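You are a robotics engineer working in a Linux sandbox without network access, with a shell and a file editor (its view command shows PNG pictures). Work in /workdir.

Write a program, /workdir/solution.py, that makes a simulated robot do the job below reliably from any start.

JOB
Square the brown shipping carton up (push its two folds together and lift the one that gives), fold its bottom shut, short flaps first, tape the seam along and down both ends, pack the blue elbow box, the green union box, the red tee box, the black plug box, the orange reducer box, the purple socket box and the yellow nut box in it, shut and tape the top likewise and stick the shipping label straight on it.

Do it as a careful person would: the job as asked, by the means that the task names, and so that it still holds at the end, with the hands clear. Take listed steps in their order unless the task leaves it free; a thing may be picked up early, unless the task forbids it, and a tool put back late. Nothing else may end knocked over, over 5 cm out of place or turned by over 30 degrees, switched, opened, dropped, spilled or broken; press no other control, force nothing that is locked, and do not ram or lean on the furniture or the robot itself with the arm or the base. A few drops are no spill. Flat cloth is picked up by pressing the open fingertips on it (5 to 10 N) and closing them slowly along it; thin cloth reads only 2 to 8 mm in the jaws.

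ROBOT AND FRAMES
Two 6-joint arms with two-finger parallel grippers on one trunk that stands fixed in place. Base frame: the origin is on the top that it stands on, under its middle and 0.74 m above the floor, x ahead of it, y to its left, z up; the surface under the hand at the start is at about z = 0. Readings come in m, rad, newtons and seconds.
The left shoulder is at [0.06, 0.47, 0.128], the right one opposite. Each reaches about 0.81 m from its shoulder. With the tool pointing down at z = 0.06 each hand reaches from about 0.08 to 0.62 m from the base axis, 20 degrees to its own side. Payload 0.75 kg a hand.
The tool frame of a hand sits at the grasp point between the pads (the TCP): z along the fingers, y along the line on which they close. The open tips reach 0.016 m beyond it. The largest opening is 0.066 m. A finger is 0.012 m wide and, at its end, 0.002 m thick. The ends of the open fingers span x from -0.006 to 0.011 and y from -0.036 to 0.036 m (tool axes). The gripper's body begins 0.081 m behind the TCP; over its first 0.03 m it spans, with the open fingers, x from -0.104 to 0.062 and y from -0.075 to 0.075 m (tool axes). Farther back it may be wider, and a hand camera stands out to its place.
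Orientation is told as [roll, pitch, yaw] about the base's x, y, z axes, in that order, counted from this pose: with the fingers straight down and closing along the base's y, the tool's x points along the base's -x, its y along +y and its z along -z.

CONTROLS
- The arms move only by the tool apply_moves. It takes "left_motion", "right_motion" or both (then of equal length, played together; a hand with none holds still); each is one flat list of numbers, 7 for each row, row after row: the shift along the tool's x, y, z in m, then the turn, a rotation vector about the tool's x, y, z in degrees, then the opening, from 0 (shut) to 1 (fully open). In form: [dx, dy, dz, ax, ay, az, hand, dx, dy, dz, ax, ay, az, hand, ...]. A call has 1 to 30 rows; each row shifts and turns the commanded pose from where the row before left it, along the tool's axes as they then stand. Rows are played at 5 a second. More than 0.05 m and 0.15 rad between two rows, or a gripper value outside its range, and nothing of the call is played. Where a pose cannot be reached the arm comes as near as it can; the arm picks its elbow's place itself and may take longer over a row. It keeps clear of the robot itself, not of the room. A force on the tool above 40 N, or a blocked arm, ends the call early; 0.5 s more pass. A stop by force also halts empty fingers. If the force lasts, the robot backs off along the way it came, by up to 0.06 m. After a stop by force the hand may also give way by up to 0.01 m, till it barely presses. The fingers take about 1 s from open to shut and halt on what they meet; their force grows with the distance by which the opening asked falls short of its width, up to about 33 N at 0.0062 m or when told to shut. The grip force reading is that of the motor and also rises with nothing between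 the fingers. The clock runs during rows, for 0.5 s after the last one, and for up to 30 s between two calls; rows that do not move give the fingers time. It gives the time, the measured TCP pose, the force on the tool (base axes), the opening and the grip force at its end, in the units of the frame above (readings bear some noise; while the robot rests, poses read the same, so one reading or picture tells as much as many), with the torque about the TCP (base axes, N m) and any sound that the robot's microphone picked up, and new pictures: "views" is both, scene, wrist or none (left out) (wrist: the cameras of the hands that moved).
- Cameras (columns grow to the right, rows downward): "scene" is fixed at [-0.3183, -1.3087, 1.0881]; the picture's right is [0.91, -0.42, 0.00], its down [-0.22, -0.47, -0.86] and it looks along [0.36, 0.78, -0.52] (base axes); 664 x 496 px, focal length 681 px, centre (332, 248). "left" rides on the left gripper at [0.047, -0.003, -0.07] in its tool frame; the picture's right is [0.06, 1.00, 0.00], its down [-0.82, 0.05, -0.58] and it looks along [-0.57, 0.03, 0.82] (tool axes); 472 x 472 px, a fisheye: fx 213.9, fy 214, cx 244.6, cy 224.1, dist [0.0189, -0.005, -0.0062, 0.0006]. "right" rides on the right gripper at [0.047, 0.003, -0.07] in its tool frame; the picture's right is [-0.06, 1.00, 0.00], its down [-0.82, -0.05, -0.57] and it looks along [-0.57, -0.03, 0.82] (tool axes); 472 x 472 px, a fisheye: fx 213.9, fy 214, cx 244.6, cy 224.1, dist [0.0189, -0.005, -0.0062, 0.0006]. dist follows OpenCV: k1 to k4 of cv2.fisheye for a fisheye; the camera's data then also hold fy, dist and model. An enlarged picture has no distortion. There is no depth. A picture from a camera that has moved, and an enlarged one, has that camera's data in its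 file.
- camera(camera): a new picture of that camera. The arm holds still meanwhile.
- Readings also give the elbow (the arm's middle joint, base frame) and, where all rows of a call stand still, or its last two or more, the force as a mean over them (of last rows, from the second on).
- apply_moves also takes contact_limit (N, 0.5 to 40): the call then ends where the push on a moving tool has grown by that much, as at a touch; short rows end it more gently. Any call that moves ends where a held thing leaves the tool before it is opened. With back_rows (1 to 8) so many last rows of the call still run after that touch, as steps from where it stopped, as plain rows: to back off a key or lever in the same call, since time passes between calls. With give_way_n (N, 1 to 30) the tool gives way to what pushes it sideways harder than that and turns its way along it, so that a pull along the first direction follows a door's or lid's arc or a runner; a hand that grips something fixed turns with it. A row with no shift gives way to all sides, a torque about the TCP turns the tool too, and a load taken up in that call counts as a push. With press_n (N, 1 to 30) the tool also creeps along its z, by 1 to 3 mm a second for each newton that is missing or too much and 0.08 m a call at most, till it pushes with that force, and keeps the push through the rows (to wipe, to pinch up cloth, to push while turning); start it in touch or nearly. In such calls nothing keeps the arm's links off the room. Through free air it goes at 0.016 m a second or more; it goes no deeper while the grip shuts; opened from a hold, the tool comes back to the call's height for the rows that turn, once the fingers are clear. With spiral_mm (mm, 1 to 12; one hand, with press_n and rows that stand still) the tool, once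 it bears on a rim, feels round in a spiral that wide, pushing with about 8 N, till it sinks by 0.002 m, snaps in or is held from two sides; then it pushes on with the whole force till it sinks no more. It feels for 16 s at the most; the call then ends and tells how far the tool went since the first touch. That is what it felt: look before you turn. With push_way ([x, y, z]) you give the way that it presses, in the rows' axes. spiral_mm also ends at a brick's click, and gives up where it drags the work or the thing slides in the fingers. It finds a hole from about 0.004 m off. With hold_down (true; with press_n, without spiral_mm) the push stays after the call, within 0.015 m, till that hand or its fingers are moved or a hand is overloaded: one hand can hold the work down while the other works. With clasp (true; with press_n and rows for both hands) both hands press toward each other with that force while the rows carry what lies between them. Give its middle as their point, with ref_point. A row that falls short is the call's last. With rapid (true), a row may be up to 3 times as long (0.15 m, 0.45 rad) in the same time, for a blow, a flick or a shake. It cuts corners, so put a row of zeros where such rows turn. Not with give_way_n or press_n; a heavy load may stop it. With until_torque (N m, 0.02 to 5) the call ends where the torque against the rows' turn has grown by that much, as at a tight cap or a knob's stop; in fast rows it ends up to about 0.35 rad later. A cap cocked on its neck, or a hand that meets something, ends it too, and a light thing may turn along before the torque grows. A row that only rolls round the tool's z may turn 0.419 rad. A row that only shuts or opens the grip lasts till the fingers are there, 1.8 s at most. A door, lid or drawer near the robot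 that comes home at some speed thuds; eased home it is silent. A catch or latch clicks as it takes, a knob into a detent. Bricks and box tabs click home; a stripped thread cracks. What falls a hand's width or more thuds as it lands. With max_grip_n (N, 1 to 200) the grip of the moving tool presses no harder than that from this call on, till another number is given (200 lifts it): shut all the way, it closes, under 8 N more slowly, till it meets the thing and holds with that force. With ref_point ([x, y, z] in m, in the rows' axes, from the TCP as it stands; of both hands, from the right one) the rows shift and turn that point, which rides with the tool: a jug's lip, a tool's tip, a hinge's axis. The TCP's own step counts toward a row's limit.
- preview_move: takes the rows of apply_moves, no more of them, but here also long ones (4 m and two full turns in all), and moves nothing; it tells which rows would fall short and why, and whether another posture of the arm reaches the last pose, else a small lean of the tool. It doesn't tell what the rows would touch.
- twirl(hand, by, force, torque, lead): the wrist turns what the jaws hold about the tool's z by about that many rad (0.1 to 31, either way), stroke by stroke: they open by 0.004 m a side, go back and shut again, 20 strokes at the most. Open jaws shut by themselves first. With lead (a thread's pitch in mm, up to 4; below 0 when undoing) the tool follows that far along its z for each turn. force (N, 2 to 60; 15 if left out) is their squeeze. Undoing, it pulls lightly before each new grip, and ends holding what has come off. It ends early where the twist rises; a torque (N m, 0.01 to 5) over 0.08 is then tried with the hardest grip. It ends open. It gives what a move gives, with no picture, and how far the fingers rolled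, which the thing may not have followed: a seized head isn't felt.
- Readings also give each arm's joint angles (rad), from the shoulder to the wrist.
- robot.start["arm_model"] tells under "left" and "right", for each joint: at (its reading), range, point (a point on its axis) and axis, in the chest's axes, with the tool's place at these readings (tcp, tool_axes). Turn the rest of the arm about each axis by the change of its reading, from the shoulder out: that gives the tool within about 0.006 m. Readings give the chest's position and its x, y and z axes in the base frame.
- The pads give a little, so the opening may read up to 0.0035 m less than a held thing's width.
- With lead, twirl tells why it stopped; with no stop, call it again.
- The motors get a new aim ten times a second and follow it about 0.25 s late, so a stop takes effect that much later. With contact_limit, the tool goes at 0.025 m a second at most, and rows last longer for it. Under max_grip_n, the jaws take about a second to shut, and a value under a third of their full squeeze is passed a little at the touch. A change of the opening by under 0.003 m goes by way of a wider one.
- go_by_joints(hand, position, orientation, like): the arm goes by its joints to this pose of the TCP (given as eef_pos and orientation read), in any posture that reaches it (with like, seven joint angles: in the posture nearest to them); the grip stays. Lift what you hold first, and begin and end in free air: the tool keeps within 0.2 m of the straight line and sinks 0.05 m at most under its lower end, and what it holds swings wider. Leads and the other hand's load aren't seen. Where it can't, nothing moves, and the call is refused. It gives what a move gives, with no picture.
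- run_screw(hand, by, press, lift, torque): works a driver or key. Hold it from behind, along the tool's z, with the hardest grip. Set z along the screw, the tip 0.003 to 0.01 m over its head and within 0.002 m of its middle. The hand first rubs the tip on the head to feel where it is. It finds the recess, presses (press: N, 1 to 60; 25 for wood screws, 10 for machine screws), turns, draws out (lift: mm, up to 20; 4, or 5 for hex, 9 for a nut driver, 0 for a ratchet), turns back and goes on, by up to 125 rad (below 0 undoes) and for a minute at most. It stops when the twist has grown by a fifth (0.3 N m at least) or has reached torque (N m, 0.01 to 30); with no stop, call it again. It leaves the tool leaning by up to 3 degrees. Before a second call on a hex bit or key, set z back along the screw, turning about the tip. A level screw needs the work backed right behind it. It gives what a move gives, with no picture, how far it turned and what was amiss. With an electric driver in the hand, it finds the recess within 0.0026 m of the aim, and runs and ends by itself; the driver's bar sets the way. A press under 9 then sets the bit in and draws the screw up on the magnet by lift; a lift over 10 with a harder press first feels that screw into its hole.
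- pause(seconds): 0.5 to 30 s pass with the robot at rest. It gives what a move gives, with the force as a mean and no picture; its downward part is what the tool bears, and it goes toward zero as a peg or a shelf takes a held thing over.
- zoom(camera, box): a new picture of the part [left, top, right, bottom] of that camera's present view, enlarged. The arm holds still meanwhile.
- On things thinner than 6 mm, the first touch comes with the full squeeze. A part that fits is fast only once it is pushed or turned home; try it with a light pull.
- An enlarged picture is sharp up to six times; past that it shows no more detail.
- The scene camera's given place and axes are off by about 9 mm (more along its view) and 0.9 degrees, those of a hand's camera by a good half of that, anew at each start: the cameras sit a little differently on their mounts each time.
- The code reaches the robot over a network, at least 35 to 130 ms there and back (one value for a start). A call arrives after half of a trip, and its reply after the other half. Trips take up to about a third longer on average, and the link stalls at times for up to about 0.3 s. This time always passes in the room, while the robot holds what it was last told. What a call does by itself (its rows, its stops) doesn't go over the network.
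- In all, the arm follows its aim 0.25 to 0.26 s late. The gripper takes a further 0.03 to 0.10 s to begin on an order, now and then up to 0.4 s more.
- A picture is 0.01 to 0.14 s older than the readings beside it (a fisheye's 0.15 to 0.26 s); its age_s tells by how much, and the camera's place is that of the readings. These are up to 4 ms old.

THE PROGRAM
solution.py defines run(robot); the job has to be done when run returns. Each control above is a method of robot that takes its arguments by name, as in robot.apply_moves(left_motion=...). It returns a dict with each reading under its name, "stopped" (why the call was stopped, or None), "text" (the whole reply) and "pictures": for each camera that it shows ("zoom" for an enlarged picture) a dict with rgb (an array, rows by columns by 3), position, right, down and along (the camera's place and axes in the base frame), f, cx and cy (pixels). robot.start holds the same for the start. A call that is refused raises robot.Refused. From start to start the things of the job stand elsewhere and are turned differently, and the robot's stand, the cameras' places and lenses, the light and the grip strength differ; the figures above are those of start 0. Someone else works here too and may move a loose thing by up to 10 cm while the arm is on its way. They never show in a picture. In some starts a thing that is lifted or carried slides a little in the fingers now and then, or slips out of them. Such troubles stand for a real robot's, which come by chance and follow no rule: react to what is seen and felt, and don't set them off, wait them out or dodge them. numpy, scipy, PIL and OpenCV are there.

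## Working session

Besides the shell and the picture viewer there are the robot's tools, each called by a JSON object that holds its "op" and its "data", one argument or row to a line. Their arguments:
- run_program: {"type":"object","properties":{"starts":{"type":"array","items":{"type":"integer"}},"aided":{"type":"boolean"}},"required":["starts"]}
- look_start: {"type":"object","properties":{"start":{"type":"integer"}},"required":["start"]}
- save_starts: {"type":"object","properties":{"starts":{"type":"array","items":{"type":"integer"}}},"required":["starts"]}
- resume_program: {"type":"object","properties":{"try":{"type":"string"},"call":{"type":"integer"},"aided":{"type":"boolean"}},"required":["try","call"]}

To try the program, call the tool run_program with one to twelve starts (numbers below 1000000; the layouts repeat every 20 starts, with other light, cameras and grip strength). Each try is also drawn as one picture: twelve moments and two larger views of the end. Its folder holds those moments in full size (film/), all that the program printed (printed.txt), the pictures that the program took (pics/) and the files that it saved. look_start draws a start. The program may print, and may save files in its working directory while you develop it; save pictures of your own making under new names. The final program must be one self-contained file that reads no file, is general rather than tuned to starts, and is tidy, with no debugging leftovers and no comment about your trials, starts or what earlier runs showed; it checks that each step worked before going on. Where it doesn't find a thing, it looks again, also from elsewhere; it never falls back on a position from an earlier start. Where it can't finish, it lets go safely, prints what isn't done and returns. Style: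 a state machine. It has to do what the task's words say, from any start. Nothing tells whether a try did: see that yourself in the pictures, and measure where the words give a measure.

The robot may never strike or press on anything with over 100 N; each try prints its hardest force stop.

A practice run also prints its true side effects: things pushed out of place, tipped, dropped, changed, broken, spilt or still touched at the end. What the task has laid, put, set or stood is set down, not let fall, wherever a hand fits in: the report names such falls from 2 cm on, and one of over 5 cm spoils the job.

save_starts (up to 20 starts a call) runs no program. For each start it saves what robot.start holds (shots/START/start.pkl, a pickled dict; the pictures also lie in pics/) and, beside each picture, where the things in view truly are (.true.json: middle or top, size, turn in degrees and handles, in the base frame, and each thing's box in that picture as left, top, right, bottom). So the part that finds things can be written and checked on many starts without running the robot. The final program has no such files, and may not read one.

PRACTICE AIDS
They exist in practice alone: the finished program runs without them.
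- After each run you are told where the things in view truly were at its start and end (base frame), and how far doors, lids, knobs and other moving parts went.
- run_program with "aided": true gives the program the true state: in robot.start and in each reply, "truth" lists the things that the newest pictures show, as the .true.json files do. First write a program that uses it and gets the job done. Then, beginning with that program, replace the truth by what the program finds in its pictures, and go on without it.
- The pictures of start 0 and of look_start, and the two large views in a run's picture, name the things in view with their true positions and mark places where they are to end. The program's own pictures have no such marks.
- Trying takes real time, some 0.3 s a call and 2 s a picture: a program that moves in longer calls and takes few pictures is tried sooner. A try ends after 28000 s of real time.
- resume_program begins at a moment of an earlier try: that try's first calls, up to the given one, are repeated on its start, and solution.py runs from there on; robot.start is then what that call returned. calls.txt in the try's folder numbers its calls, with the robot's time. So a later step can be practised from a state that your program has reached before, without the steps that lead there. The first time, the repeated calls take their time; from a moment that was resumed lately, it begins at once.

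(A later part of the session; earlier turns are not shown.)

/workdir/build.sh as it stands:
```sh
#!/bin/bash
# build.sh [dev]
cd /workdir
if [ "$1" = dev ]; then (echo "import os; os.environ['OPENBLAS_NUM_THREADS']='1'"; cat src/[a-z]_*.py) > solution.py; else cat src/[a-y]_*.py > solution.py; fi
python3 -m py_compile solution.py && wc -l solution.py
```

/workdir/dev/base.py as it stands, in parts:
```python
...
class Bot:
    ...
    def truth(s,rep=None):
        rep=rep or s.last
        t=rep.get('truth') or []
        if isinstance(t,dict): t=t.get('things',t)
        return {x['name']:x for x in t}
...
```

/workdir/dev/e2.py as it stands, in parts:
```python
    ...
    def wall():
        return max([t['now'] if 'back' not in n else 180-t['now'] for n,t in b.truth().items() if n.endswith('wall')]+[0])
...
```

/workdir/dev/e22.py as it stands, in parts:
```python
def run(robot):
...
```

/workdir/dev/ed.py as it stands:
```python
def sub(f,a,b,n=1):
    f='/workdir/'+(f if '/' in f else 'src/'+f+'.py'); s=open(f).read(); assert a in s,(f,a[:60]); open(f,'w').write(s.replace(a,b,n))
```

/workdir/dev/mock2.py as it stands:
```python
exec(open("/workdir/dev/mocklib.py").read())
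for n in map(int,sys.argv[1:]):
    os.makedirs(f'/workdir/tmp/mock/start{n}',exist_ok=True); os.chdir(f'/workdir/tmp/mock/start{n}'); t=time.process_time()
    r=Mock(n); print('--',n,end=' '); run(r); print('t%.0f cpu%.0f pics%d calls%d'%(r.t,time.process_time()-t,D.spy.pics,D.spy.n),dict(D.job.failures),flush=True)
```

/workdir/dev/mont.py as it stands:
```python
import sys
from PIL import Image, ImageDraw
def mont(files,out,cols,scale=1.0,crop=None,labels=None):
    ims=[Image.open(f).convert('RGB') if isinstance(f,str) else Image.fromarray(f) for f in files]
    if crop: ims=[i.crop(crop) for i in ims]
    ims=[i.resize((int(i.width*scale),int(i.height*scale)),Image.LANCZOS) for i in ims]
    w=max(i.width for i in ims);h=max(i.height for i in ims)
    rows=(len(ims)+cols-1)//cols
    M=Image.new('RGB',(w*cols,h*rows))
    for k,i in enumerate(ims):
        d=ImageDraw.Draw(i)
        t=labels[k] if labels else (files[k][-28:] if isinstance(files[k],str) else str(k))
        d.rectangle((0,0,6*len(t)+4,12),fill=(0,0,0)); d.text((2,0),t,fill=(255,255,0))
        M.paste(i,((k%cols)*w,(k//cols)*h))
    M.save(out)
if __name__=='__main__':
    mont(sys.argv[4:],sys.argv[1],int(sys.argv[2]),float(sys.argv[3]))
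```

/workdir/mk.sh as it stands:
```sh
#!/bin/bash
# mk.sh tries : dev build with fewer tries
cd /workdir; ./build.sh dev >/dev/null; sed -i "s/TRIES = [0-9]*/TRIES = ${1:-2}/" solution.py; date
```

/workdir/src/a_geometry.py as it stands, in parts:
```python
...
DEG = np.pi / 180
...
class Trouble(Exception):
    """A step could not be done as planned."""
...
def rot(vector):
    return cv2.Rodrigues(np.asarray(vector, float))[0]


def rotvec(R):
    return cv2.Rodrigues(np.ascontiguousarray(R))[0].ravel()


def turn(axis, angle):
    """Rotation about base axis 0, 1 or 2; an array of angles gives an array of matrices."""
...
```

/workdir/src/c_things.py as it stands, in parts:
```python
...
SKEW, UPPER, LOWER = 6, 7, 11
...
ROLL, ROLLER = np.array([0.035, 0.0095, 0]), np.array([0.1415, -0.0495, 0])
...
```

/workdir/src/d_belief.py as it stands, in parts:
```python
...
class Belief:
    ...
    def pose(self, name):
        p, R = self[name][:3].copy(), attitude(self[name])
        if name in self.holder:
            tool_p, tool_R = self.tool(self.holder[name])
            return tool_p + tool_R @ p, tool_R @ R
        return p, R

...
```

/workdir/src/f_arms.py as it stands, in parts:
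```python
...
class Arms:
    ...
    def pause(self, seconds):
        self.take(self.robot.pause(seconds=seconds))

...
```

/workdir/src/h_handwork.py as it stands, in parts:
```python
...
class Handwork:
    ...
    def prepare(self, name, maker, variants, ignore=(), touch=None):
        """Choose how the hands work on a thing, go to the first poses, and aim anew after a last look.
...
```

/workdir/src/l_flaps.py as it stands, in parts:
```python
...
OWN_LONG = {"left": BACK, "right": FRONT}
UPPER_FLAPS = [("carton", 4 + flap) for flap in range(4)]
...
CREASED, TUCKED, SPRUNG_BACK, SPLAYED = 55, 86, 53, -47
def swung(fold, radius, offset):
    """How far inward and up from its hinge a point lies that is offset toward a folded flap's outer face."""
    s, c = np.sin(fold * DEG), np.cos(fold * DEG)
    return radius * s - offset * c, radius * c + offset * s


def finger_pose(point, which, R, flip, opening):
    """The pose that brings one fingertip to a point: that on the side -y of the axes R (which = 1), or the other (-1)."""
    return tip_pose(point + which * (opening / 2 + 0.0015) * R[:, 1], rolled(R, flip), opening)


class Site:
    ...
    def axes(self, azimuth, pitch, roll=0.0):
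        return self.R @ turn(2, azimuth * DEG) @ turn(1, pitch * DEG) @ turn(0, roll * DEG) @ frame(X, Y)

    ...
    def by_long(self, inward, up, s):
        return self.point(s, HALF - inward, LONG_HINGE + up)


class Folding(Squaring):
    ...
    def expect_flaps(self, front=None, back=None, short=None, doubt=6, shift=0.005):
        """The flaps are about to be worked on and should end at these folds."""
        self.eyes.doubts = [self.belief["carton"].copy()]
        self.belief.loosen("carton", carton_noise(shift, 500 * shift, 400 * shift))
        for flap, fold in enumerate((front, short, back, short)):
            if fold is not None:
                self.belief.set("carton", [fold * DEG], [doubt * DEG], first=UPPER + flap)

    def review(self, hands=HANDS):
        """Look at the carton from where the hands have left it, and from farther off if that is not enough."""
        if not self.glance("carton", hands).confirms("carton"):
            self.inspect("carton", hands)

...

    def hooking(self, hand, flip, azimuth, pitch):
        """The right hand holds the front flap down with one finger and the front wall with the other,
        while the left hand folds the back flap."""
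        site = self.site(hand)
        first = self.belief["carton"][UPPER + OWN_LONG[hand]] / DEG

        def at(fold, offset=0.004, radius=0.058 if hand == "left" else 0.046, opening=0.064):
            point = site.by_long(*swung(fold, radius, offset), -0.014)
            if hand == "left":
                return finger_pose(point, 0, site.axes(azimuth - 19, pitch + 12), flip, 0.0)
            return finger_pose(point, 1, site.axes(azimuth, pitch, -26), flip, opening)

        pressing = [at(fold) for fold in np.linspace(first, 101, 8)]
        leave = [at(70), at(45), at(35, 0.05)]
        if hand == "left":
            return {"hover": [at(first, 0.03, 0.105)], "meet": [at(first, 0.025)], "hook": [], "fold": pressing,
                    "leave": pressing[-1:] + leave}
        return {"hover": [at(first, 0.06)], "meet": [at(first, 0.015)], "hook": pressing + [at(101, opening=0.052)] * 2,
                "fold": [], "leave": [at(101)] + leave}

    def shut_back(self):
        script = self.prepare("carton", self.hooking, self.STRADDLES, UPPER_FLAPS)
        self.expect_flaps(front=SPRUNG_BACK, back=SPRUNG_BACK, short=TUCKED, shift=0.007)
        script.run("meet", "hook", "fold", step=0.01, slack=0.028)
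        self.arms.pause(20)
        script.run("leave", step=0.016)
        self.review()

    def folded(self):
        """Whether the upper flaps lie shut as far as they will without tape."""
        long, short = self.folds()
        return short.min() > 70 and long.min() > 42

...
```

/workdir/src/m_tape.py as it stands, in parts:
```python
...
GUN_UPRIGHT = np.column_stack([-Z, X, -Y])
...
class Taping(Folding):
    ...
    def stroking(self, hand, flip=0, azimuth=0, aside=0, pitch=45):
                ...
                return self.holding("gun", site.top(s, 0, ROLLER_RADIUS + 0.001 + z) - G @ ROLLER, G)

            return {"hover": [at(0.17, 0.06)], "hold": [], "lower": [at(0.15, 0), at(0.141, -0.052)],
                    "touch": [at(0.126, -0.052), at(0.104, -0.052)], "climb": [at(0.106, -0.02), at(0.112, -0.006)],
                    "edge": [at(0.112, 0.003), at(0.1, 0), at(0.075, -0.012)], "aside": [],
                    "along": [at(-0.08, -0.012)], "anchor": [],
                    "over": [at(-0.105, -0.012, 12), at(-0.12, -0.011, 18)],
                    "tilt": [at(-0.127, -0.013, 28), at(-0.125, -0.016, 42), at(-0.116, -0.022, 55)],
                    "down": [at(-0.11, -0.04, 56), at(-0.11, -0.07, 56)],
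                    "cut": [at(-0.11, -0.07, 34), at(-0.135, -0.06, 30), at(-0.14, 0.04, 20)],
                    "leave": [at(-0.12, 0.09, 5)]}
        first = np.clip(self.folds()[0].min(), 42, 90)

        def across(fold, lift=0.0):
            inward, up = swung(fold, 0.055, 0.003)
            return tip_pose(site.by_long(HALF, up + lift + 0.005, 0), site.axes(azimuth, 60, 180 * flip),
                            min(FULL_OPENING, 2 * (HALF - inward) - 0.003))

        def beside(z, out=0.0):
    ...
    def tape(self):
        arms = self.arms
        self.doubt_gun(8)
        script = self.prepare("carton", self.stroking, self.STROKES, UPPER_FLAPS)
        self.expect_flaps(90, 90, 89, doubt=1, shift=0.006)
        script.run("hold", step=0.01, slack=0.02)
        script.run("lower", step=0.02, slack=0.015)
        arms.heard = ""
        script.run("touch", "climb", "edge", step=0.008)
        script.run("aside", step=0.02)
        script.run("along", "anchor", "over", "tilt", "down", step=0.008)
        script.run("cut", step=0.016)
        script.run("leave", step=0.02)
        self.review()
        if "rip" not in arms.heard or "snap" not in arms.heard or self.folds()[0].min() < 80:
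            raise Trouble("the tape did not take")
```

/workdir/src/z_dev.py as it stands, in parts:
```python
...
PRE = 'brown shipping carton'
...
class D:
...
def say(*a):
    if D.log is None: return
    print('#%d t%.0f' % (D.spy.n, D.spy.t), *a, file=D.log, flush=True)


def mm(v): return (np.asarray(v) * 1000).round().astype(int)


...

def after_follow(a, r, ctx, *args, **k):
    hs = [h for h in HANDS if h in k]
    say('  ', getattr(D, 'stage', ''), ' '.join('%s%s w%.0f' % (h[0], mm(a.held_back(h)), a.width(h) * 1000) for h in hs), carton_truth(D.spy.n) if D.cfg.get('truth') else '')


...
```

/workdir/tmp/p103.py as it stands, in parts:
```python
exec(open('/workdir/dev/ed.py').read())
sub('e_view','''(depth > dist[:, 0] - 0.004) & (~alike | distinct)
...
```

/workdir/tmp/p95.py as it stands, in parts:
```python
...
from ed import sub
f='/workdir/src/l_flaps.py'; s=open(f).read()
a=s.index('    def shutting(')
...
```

```bash
cd /workdir && cat > tmp/p104.py <<'EOF'
exec(open('/workdir/dev/ed.py').read())
s=open('/workdir/src/l_flaps.py').read()
a=s.index('    def hooking('); b=s.index('    def folded(')
s=s[:a]+'''    def hooking(self, hand, flip, azimuth, pitch):
        """The left hand braces the carton while the right one presses the front flap down and hooks a finger
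        over the front wall. That holds the carton in turn while the left hand folds the back flap."""
        site = self.site(hand)
        first = self.belief["carton"][UPPER + OWN_LONG[hand]] / DEG

        def at(fold, offset=0.004, radius=0.058 if hand == "left" else 0.046, opening=0.064):
            point = site.by_long(*swung(fold, radius, offset), -0.014)
            if hand == "left":
                return finger_pose(point, 0, site.axes(1.5 * azimuth - 43, pitch + 4, 45), flip, 0.0)
            return finger_pose(point, 1, site.axes(azimuth, pitch, -26), flip, opening)

        pressing = [at(fold) for fold in np.linspace(first, 101, 8)]
        leave = [at(70), at(45), at(35, 0.05)]
        if hand == "left":
            return {"hover": [at(0, 0.035, 0.06)], "meet": [at(0, 0.016, 0), at(0, 0.003, -0.004)], "hook": [],
                    "rise": [at(0, 0.014, 0), at(first, 0.014)], "fold": pressing, "leave": pressing[-1:] + leave}
        return {"hover": [at(first, 0.06)], "meet": [at(first, 0.025), at(first, 0.015)],
                "hook": pressing + [at(101, opening=0.052)] * 2, "leave": [at(101)] + leave}

    def shut_back(self):
        script = self.prepare("carton", self.hooking, self.STRADDLES, UPPER_FLAPS)
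        self.expect_flaps(front=SPRUNG_BACK, back=SPRUNG_BACK, short=TUCKED, shift=0.007)
        script.run("meet", "hook", "rise", "fold", step=0.01, slack=0.028)
        self.arms.pause(20)
        script.run("leave", step=0.016)
        self.review()

'''+s[b:]
open('/workdir/src/l_flaps.py','w').write(s)
sub('m_tape','''        self.expect_flaps(90, 90, 89, doubt=1, shift=0.006)
''','''        if "gun" in self.eyes.unsure:
            raise Trouble("the gun does not sit in the fingers as it should")
        self.expect_flaps(90, 90, 89, doubt=1, shift=0.006)
''')
sub('m_tape','''        script.run("aside", step=0.02)
''','''        if "rip" not in arms.heard:
            script.run("abort", step=0.016)
            raise Trouble("the tape did not take on the far end")
        script.run("aside", step=0.02)
''')
EOF
python3 tmp/p104.py; grep -n "rip\|snap" runs/046_start4/printed.txt runs/046_start4/log.txt 2>/dev/null | cut -c1-200 | head; sed -n '/^def stroke/,$p' dev/gunlib.py; cat dev/e22.py
```

```text
runs/046_start4/log.txt:2:(-0.105, -0.012, 12) #3 [308. -29. 126.] u-50 [90.2, 90.3] ('s-102 w2 z190', array([ -1., -12.,  -0.])) r [ 2. -5. 17.] w21.5 l [ 2. -4. 19.] ['heard: rip'] []
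runs/046_start4/log.txt:4:(-0.127, -0.013, 28) #5 [310. -28. 126.] u-50 [90.2, 90.3] ('s-126 w-2 z177', array([ -2., -29.,  -0.])) r [ 0. -1.  7.] w21.5 l [ 1. -4. 19.] ['heard: rip'] []
runs/046_start4/log.txt:7:(-0.11, -0.04, 56) #8 [309. -28. 126.] u-50 [90.2, 90.3] ('s-127 w-8 z123', array([ -4., -52.,   2.])) r [-9.  2. -3.] w21.9 l [ 1. -5. 19.] ['heard: rip'] []
runs/046_start4/log.txt:13:(-0.05, 0.1, 0) #14 [311. -33. 126.] u-49 [90.2, 90.2] ('s-67 w4 z283', array([-1.,  2., -1.])) r [ 2.  2. -6.] w21.9 l [ 0. -5. 19.] ['heard: snap'] []
def stroke(b,c,g,top):
    m=c.mid()*[1,1,0]; e1=unit(c.R[:,0]*[1,1,0]); e2=np.cross(Z,e1); t=-e1; zt=top+0.012
    def go(*P,step=0.008):
        b.mv(right=[g.at(m+s*e1+(zt+z)*Z,Ut(t,f)) for s,z,f in P],step=step,turn=0.07); glog(b,c,g,P[-1])
    b.hop2('right',*g.at(m+0.19*e1+(zt+0.06)*Z,Ut(t)),np.array([0.6,0,2,0,-0.7,0])); b.say(b.q['right'])
    H=lambda f,dz=0:holdpose(m,e1,0.11,f,dz,pitch=60,zh=top-0.002)
    b.mv(left=[(None,None,1)]); b.hop('left',*H(51,0.05)[:2])
    b.mv(left=[H(51,0.01),H(51),H(70),H(90),H(90,-0.012)],step=0.008); c.log('held','scene'); glog(b,c,g,'hover'); g.learn()
    go((0.16,0,0),(0.15,-0.052,0),step=0.02); g.learn(); save(b,c,'pre',g=(g.Rt,g.t,g.way,g.qup))
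    go((0.126,-0.052,0),(0.104,-0.052,0)); go((0.106,-0.02,0)); go((0.112,-0.006,0)); go((0.112,0.003,0),(0.10,0,0),(0.075,-0.012,0)); b.zm(m+0.1*e1+(top-0.03)*Z,0.1)
    b.mv(left=[H(90,0.02),H(90,0.05)],step=0.02)
    A=m+0.02*e1+0.058*e2+top*Z; R=frame(aim(-100,45),e1); mg,F,q=best('left',[(tip(A+0.06*Z+0.04*e2,R),R),(tip(A,R),R)]); R=R@F
    b.hop('left',tip(A+0.06*Z+0.06*e2,R),R,q); b.mv(left=[(None,None,0)])
    go((-0.08,-0.012,0))
    b.mv(left=[(tip(A+0.02*Z,R),),(tip(A-0.014*Z,R),)],step=0.012); c.log('anchor','scene'); save(b,c,'anchor',g=(g.Rt,g.t,g.way,g.qup))
    go((-0.105,-0.012,15)); go((-0.114,-0.008,35)); go((-0.116,-0.012,50)); go((-0.114,-0.03,58)); go((-0.112,-0.07,58))
    for f in (50,42,34,26):
        go((-0.112,-0.07,f))
        if 'snap' in b.last['text']: break
    go((-0.16,-0.06,40),(-0.16,0.04,20),(-0.05,0.1,0),step=0.02)
    b.mv(left=[(tip(A+0.06*Z,R),)]); b.hop('left',*lookat(np.array([0.3,0.28,0.28]),m-0.114*e1+(top-0.13)*Z))
    cam=b.r.camera(camera='left')['pictures']['left']; zoom_at(b,'left',cam,m-0.114*e1+(top-0.02)*Z,0.1)
def putback(b,g):
    b.hop2('right',*g.way[0],g.qup); b.mv(right=g.way[1:],step=0.015); LOAD['right']=0; p,R=g.way[-1]
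    b.mv(right=[(p-0.004*Z,),(None,None,0.7),(None,None,0.7),(p-0.1*R[:,2],)],step=0.02); b.hop('right',np.array([0.3,-0.36,0.25]),R0)
def run(robot):
    b=Bot2(robot); c=Carton(b); more=load(b,c,'045_start4/anchor'); g=Gun(b); g.Rt,g.t,g.way,g.qup=more['g']; LOAD['right']=0.35; c.log('','scene'); top=0.1797
    m=c.mid()*[1,1,0]; e1=unit(c.R[:,0]*[1,1,0]); e2=np.cross(Z,e1); t=-e1; zt=top+0.012
    def go(*P,step=0.008):
        b.mv(right=[g.at(m+s*e1+(zt+z)*Z,Ut(t,f)) for s,z,f in P],step=step,turn=0.07); glog(b,c,g,P[-1])
    go((-0.105,-0.012,12)); go((-0.12,-0.011,18)); go((-0.127,-0.013,28)); go((-0.125,-0.016,42)); go((-0.116,-0.022,55)); go((-0.11,-0.04,56)); go((-0.11,-0.07,56))
    for f in (50,42,34,26):
        go((-0.11,-0.07,f))
        if 'snap' in b.last['text']: break
    go((-0.16,-0.06,40),(-0.16,0.04,20),(-0.05,0.1,0),step=0.02)
    b.hop2('right',*g.way[0],g.qup)
    b.mv(left=[(b.des['left'][0]+0.07*Z,)],step=0.015); b.hop('left',*lookat(np.array([0.3,0.28,0.28]),m-0.114*e1+(top-0.13)*Z))
    cam=b.r.camera(camera='left')['pictures']['left']; zoom_at(b,'left',cam,m-0.114*e1+(top-0.02)*Z,0.1)
    putback(b,g); b.zm(c.mid()+0.05*Z,0.15); c.log('end','scene'); save(b,c,'taped')
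```

```bash
cd /workdir && grep -n "heard" runs/04[2-5]_start4/log.txt | cut -c1-190 | head -20; cat runs/046_start4/log.txt | cut -c1-170
```

```text
runs/042_start4/log.txt:13:(0.07, 0.18, 0) #15 [310. -26. 126.] u-49 [90.3, 90.3] ('s67 w3 z191', array([ 1.,  1., -1.])) r [ 3. -2.  7.] w21.5 l [ 3. -0. 10.] ['heard: rip'] []
runs/042_start4/log.txt:16:(0.0, 0.18, 0) #20 [310. -26. 126.] u-49 [90.3, 90.3] ('s-4 w0 z190', array([-0.,  2., -1.])) r [ 1. -3.  8.] w21.5 l [-1.  1. -1.] ['heard: rip, rip'] []
runs/042_start4/log.txt:17:(-0.06, 0.18, 0) #21 [310. -27. 126.] u-49 [90.3, 90.3] ('s-65 w2 z190', array([-0.,  2., -0.])) r [ 1. -2.  9.] w21.5 l [-1.  1. -1.] ['heard: rip'] []
runs/043_start4/log.txt:2:(-0.095, 0.18, 10) #5 [310. -27. 126.] u-49 [90.3, 90.3] ('s-93 w2 z190', array([ -0., -10.,  -1.])) r [ 2. -4. 12.] w21.7 l [-1.  1. -1.] ['heard: rip, rip'] []
runs/043_start4/log.txt:14:(-0.124, 0.118, 20) #21 [333. -56. 127.] u-52 [90.2, 90.2] ('s-164 w-12 z101', array([ -3., -20.,   3.])) r [ -1.   3. -13.] w21.7 l [-1.  1. -3.] ['heard: snap'] 
runs/045_start4/log.txt:9:(0.104, -0.052, 0) #16 [309. -28. 126.] u-50 [89.6, 90.1] ('s126 w5 z136', array([-1., -4., -2.])) r [ 6. -4. -1.] w21.9 l [-1. -3. 11.] ['heard: rip'] []
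runs/045_start4/log.txt:10:(0.106, -0.02, 0) #17 [309. -28. 126.] u-50 [89.7, 90.1] ('s126 w5 z165', array([-1., -4., -1.])) r [ 6. -3. -3.] w21.9 l [-1. -3. 11.] ['heard: rip'] []
runs/045_start4/log.txt:12:(0.075, -0.012, 0) #19 [309. -27. 126.] u-50 [90.2, 90.3] ('s76 w5 z190', array([ 1.,  1., -0.])) r [ 1. -5. 12.] w21.7 l [-2. -3. 10.] ['heard: rip'] []
runs/045_start4/log.txt:13:(-0.08, -0.012, 0) #24 [309. -27. 126.] u-50 [90.3, 90.3] ('s-83 w6 z191', array([-0.,  1., -0.])) r [ 1. -4. 13.] w21.7 l [ 2.  1. -0.] ['heard: rip, rip, rip'] [
runs/045_start4/log.txt:16:(-0.105, -0.012, 15) #27 [308. -28. 126.] u-50 [90.3, 90.3] ('s-101 w6 z190', array([ -1., -16.,  -0.])) r [ 1. -5. 18.] w21.7 l [ 2. -4. 19.] ['heard: rip'] []
runs/045_start4/log.txt:20:(-0.112, -0.07, 58) #31 [308. -28. 126.] u-50 [90.3, 90.3] ('s-70 w16 z192', array([  4., -83.,  -2.])) r [-5.  0. 10.] w27.1 l [ 1. -4. 19.] ['heard: rip'] []
runs/045_start4/log.txt:25:(-0.05, 0.1, 0) #36 [310. -26. 126.] u-50 [90.2, 90.3] ('s-64 w1 z283', array([-2.,  2.,  0.])) r [ 2.  3. -6.] w21.8 l [ 1. -4. 19.] ['heard: snap'] []
 #2 mid [308 -29 126] u-50/-0 v [-0.  0. -1.] a90 bB90 fB90 lB90 rB90 | l[ 3 -4 19] F[11 -7 21] r[ 1 -3 13] F[ -2 -10   3] 
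(-0.105, -0.012, 12) #3 [308. -29. 126.] u-50 [90.2, 90.3] ('s-102 w2 z190', array([ -1., -12.,  -0.])) r [ 2. -5. 17.] w21.5 l [ 2. -4. 19.] ['heard: rip'] []
(-0.12, -0.011, 18) #4 [309. -28. 126.] u-50 [90.2, 90.3] ('s-117 w1 z184', array([ -1., -19.,  -1.])) r [ 1. -3. 11.] w21.5 l [ 2. -4. 19.] [] []
(-0.127, -0.013, 28) #5 [310. -28. 126.] u-50 [90.2, 90.3] ('s-126 w-2 z177', array([ -2., -29.,  -0.])) r [ 0. -1.  7.] w21.5 l [ 1. -4. 19.] ['heard: rip'] []
(-0.125, -0.016, 42) #6 [310. -28. 126.] u-50 [90.2, 90.3] ('s-124 w-4 z174', array([ -2., -43.,   1.])) r [-4. -0.  9.] w21.5 l [ 1. -4. 19.] [] []
(-0.116, -0.022, 55) #7 [309. -28. 126.] u-50 [90.2, 90.3] ('s-125 w-3 z171', array([ -0., -55.,   2.])) r [-16.   2.  15.] w21.5 l [ 1. -5. 19.] [] []
(-0.11, -0.04, 56) #8 [309. -28. 126.] u-50 [90.2, 90.3] ('s-127 w-8 z123', array([ -4., -52.,   2.])) r [-9.  2. -3.] w21.9 l [ 1. -5. 19.] ['heard: rip'] []
(-0.11, -0.07, 56) #9 [309. -28. 126.] u-50 [90.2, 90.2] ('s-125 w-9 z92', array([ -4., -51.,   2.])) r [-9.  1. -3.] w22.0 l [ 0. -5. 19.] [] []
(-0.11, -0.07, 50) #10 [309. -28. 126.] u-50 [90.2, 90.2] ('s-125 w-7 z93', array([ -3., -46.,   2.])) r [-8.  2. -5.] w22.1 l [ 0. -5. 19.] [] []
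(-0.11, -0.07, 42) #11 [309. -29. 126.] u-50 [90.2, 90.2] ('s-135 w-7 z102', array([ -2., -37.,   2.])) r [-13.   3.   1.] w22.1 l [ 0. -5. 19.] [] []
(-0.11, -0.07, 34) #12 [311. -32. 126.] u-49 [90.2, 90.2] ('s-143 w-4 z108', array([ -1., -29.,   2.])) r [-16.   2.   5.] w22.1 l [ 0. -5. 19.] [] []
(-0.11, -0.07, 26) #13 [311. -33. 126.] u-49 [90.2, 90.2] ('s-151 w-2 z117', array([ -1., -19.,   0.])) r [-16.   2.  11.] w22.3 l [ 0. -5. 19.] [] []
(-0.05, 0.1, 0) #14 [311. -33. 126.] u-49 [90.2, 90.2] ('s-67 w4 z283', array([-1.,  2., -1.])) r [ 2.  2. -6.] w21.9 l [ 0. -5. 19.] ['heard: snap'] []
jgo right 39 [ 0.    0.    0.    0.01 -0.01 -0.01] 
jgo right 1 [-0.    0.    0.01  0.01 -0.   -0.01] 
end #26 mid [280 -65 127] u-61/-0 v [-0. -0. -1.] a90 bB90 lB89 rB89 | l[-2  2  0] F[ 7 -2 -3] r[ 0 -1 -1] F[12  3  7] 
SAVED taped 113
```

```bash
cd /workdir && ls runs/046_start4/pics | grep png; python3 dev/mont.py tmp/m1.png 2 1 $(ls runs/046_start4/pics/*.png | tail -2); cat runs/043_start4/log.txt | cut -c1-150
```

```text
113_scene.png
114_scene.png
134_left.png
135_zoom.png
140_zoom.png
141_scene.png
 #2 mid [310 -27 126] u-49/0 v [ 0. -0. -1.] a90 bB90 fB90 lB90 rB90 | l[-2  1 -1] F[10 -6  2] r[ 1 -2  9] F[ -1 -12   2] 
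(-0.095, 0.18, 10) #5 [310. -27. 126.] u-49 [90.3, 90.3] ('s-93 w2 z190', array([ -0., -10.,  -1.])) r [ 2. -4. 12.] w21.7 l [-1.  1. -1.] ['heard: ri
(-0.11, 0.182, 20) #6 [308. -24. 129.] u-49 [90.3, 90.3] ('s-99 w2 z191', array([ -0., -22.,  -1.])) r [ 2. -3. 12.] w21.7 l [-1.  1. -2.] [] []
(-0.125, 0.19, 30) #8 [302. -17. 136.] u-49 [90.3, 90.3] ('s-111 w0 z190', array([ -1., -31.,  -0.])) r [-1.  0.  4.] w21.7 l [-1.  1. -2.] [] []
(-0.135, 0.18, 45) #9 [310. -26. 127.] u-49 [90.3, 90.3] ('s-139 w-2 z160', array([ -2., -45.,  -0.])) r [ -1.   2. -11.] w21.7 l [-1.  1. -2.] [] []
(-0.128, 0.16, 50) #11 [310. -26. 127.] u-49 [90.3, 90.3] ('s-129 w-2 z138', array([ -2., -50.,   0.])) r [  0.   2. -12.] w21.7 l [-1.  1. -2.] [] []
(-0.122, 0.14, 50) #12 [311. -28. 127.] u-50 [90.3, 90.3] ('s-127 w-4 z114', array([ -3., -50.,   1.])) r [ -1.   3. -16.] w21.7 l [-1.  1. -2.] [] []
(-0.122, 0.118, 50) #13 [313. -30. 127.] u-50 [90.3, 90.3] ('s-126 w-2 z97', array([ -2., -50.,   0.])) r [  1.   1. -11.] w21.7 l [-1.  1. -2.] [] []
SAVED wall 115
(-0.124, 0.118, 44) #15 [313. -30. 127.] u-50 [90.3, 90.3] ('s-129 w-6 z94', array([ -3., -44.,   0.])) r [  0.   2. -17.] w21.7 l [-1.  1. -3.] [] []
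(-0.124, 0.118, 38) #16 [316. -35. 127.] u-50 [90.3, 90.3] ('s-137 w-7 z95', array([ -3., -38.,   1.])) r [ -1.   3. -15.] w21.7 l [-1.  1. -3.] [] []
(-0.124, 0.118, 32) #18 [322. -42. 127.] u-51 [90.2, 90.2] ('s-147 w-7 z97', array([ -3., -32.,   1.])) r [  0.   3. -14.] w21.7 l [-1.  1. -3.] [] []
(-0.124, 0.118, 26) #19 [327. -49. 127.] u-51 [90.2, 90.2] ('s-153 w-9 z100', array([ -3., -27.,   2.])) r [ -0.   3. -14.] w21.7 l [-1.  1. -3.] [] [
(-0.124, 0.118, 20) #21 [333. -56. 127.] u-52 [90.2, 90.2] ('s-164 w-12 z101', array([ -3., -20.,   3.])) r [ -1.   3. -13.] w21.7 l [-1.  1. -3.] ['h
(-0.16, 0.125, 30) #22 [333. -56. 127.] u-52 [90.2, 90.2] ('s-201 w-14 z108', array([ -2., -30.,   3.])) r [ -2.   2. -11.] w21.7 l [-1.  1. -3.] [] [
(-0.17, 0.22, 30) #24 [333. -56. 127.] u-52 [90.2, 90.2] ('s-213 w-8 z204', array([ -1., -31.,   3.])) r [ -1.   4. -12.] w21.7 l [-1.  1. -3.] [] []
```

View /workdir/tmp/m1.png

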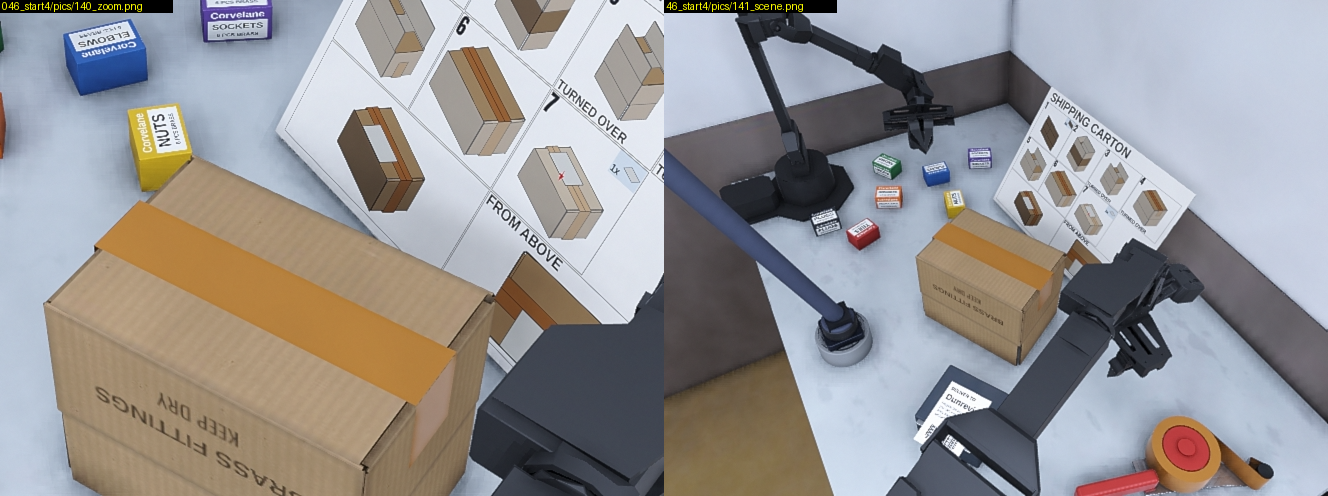

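```bash
cd /workdir && python3 dev/mont.py tmp/m1.png 2 1.4 runs/046_start4/pics/134_left.png runs/046_start4/pics/135_zoom.png
```

```text
(no output)
```

View /workdir/tmp/m1.png

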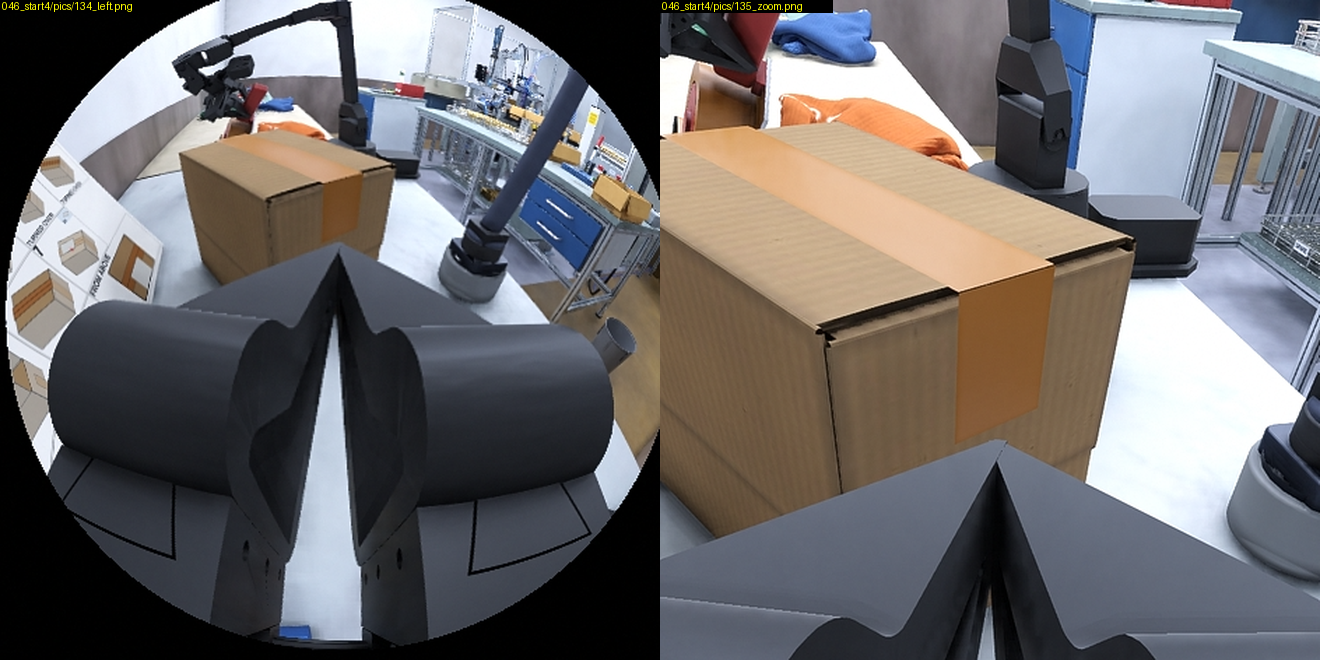

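```bash
cd /workdir && cat > tmp/p105.py <<'EOF'
exec(open('/workdir/dev/ed.py').read())
sub('m_tape','''        script.run("touch", "climb", "edge", step=0.008)
        if "rip" not in arms.heard:
            script.run("abort", step=0.016)
            raise Trouble("the tape did not take on the far end")
''','''        script.run("touch", "climb", step=0.008)
        if "rip" not in arms.heard:
            script.run("lower", "hover", step=0.016)
            raise Trouble("the tape did not take on the far end")
        script.run("edge", step=0.008)
''')
sub('m_tape','''                    "down": [at(-0.11, -0.04, 56), at(-0.11, -0.07, 56)],
                    "cut": [at(-0.11, -0.07, 34), at(-0.135, -0.06, 30), at(-0.14, 0.04, 20)],
                    "leave": [at(-0.12, 0.09, 5)]}''','''                    "down": [at(-0.11, -0.04, 56), at(-0.11, -0.052, 56)],
                    "cut": [at(-0.112, -0.054, 42)], "cut2": [at(-0.112, -0.056, 30)], "cut3": [at(-0.114, -0.056, 20)],
                    "cut4": [at(-0.15, -0.056, 28)], "cut5": [at(-0.15, -0.01, 24)], "cut6": [at(-0.15, 0.04, 20)],
                    "cut7": [at(-0.12, 0.07, 10)],
                    "leave": [at(-0.06, 0.09, 0)]}''')
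sub('m_tape','''        script.run("cut", step=0.016)''','''        script.run("cut", "cut2", "cut3", "cut4", "cut5", "cut6", "cut7", step=0.012)''')
sub('z_dev','''    say('  ', getattr(D, 'stage', ''), ' '.join(''','''    say('  ', getattr(D, 'stage', ''), roller_text(), ' '.join(''')
sub('z_dev','''def after_follow(''','''def roller_text():
    t = D.spy.truth.get('red tape gun'); b = D.job.belief
    if D.job.state != 'tape' or not t or t['n'] < D.spy.n or 'gun' not in b.holder: return ''
    Gexp = b.pose('gun')[1]; h = np.array(t['handles'][0]) - t['centre']
    def res(w):
        G = rot(w) @ Gexp
        return [*((G @ [-0.093, -0.017, 0] - h) / 0.0005), (np.degrees(np.arccos(G[2, 2])) - t['tilt']) / 0.3, (np.abs(G[2]) @ t['size'] - (t['foot_top_z'][1] - t['foot_top_z'][0])) / 0.0005, *(w / 0.3), w @ Gexp[:, 0] / 0.02]
    G = rot(least_squares(res, np.zeros(3)).x) @ Gexp; P = t['centre'] + G @ ROLLER
    w = {n.split()[3]: np.array(x['centre']) for n, x in D.spy.truth.items() if n.endswith('wall') and x['n'] >= D.spy.n}; c = D.spy.truth.get(PRE)
    if c and c['n'] >= D.spy.n: w['front'] = np.array(c['centre'])
    mid = (w['front'] + w['back']) / 2 if 'front' in w and 'back' in w else (w['left'] + w['right']) / 2 if 'left' in w and 'right' in w else b['carton'][:3]
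    R = turn(2, b['carton'][3]); return 'roller%s rot%s' % (mm((P - mid) @ R - 0.0527 * Z), (rotvec(R.T @ G @ GUN_UPRIGHT.T) / DEG).round().astype(int))


def after_follow(''')
EOF
python3 tmp/p105.py; echo '{"truth":1,"snap":["hook","edge","down","cut7","carry","lay","near"],"stop":["splay"]}' > tmp/cfg.json; ./mk.sh 2; (time python3 dev/mock2.py 7 19 4) 2>&1 | tail -8
```

```text
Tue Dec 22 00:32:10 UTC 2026
-- 7 t398 cpu13 pics72 calls147 {}
-- 19 t369 cpu13 pics67 calls137 {}
-- 4 t333 cpu11 pics51 calls113 {}

real	0m39.172s
user	0m37.145s
sys	0m0.319s
```

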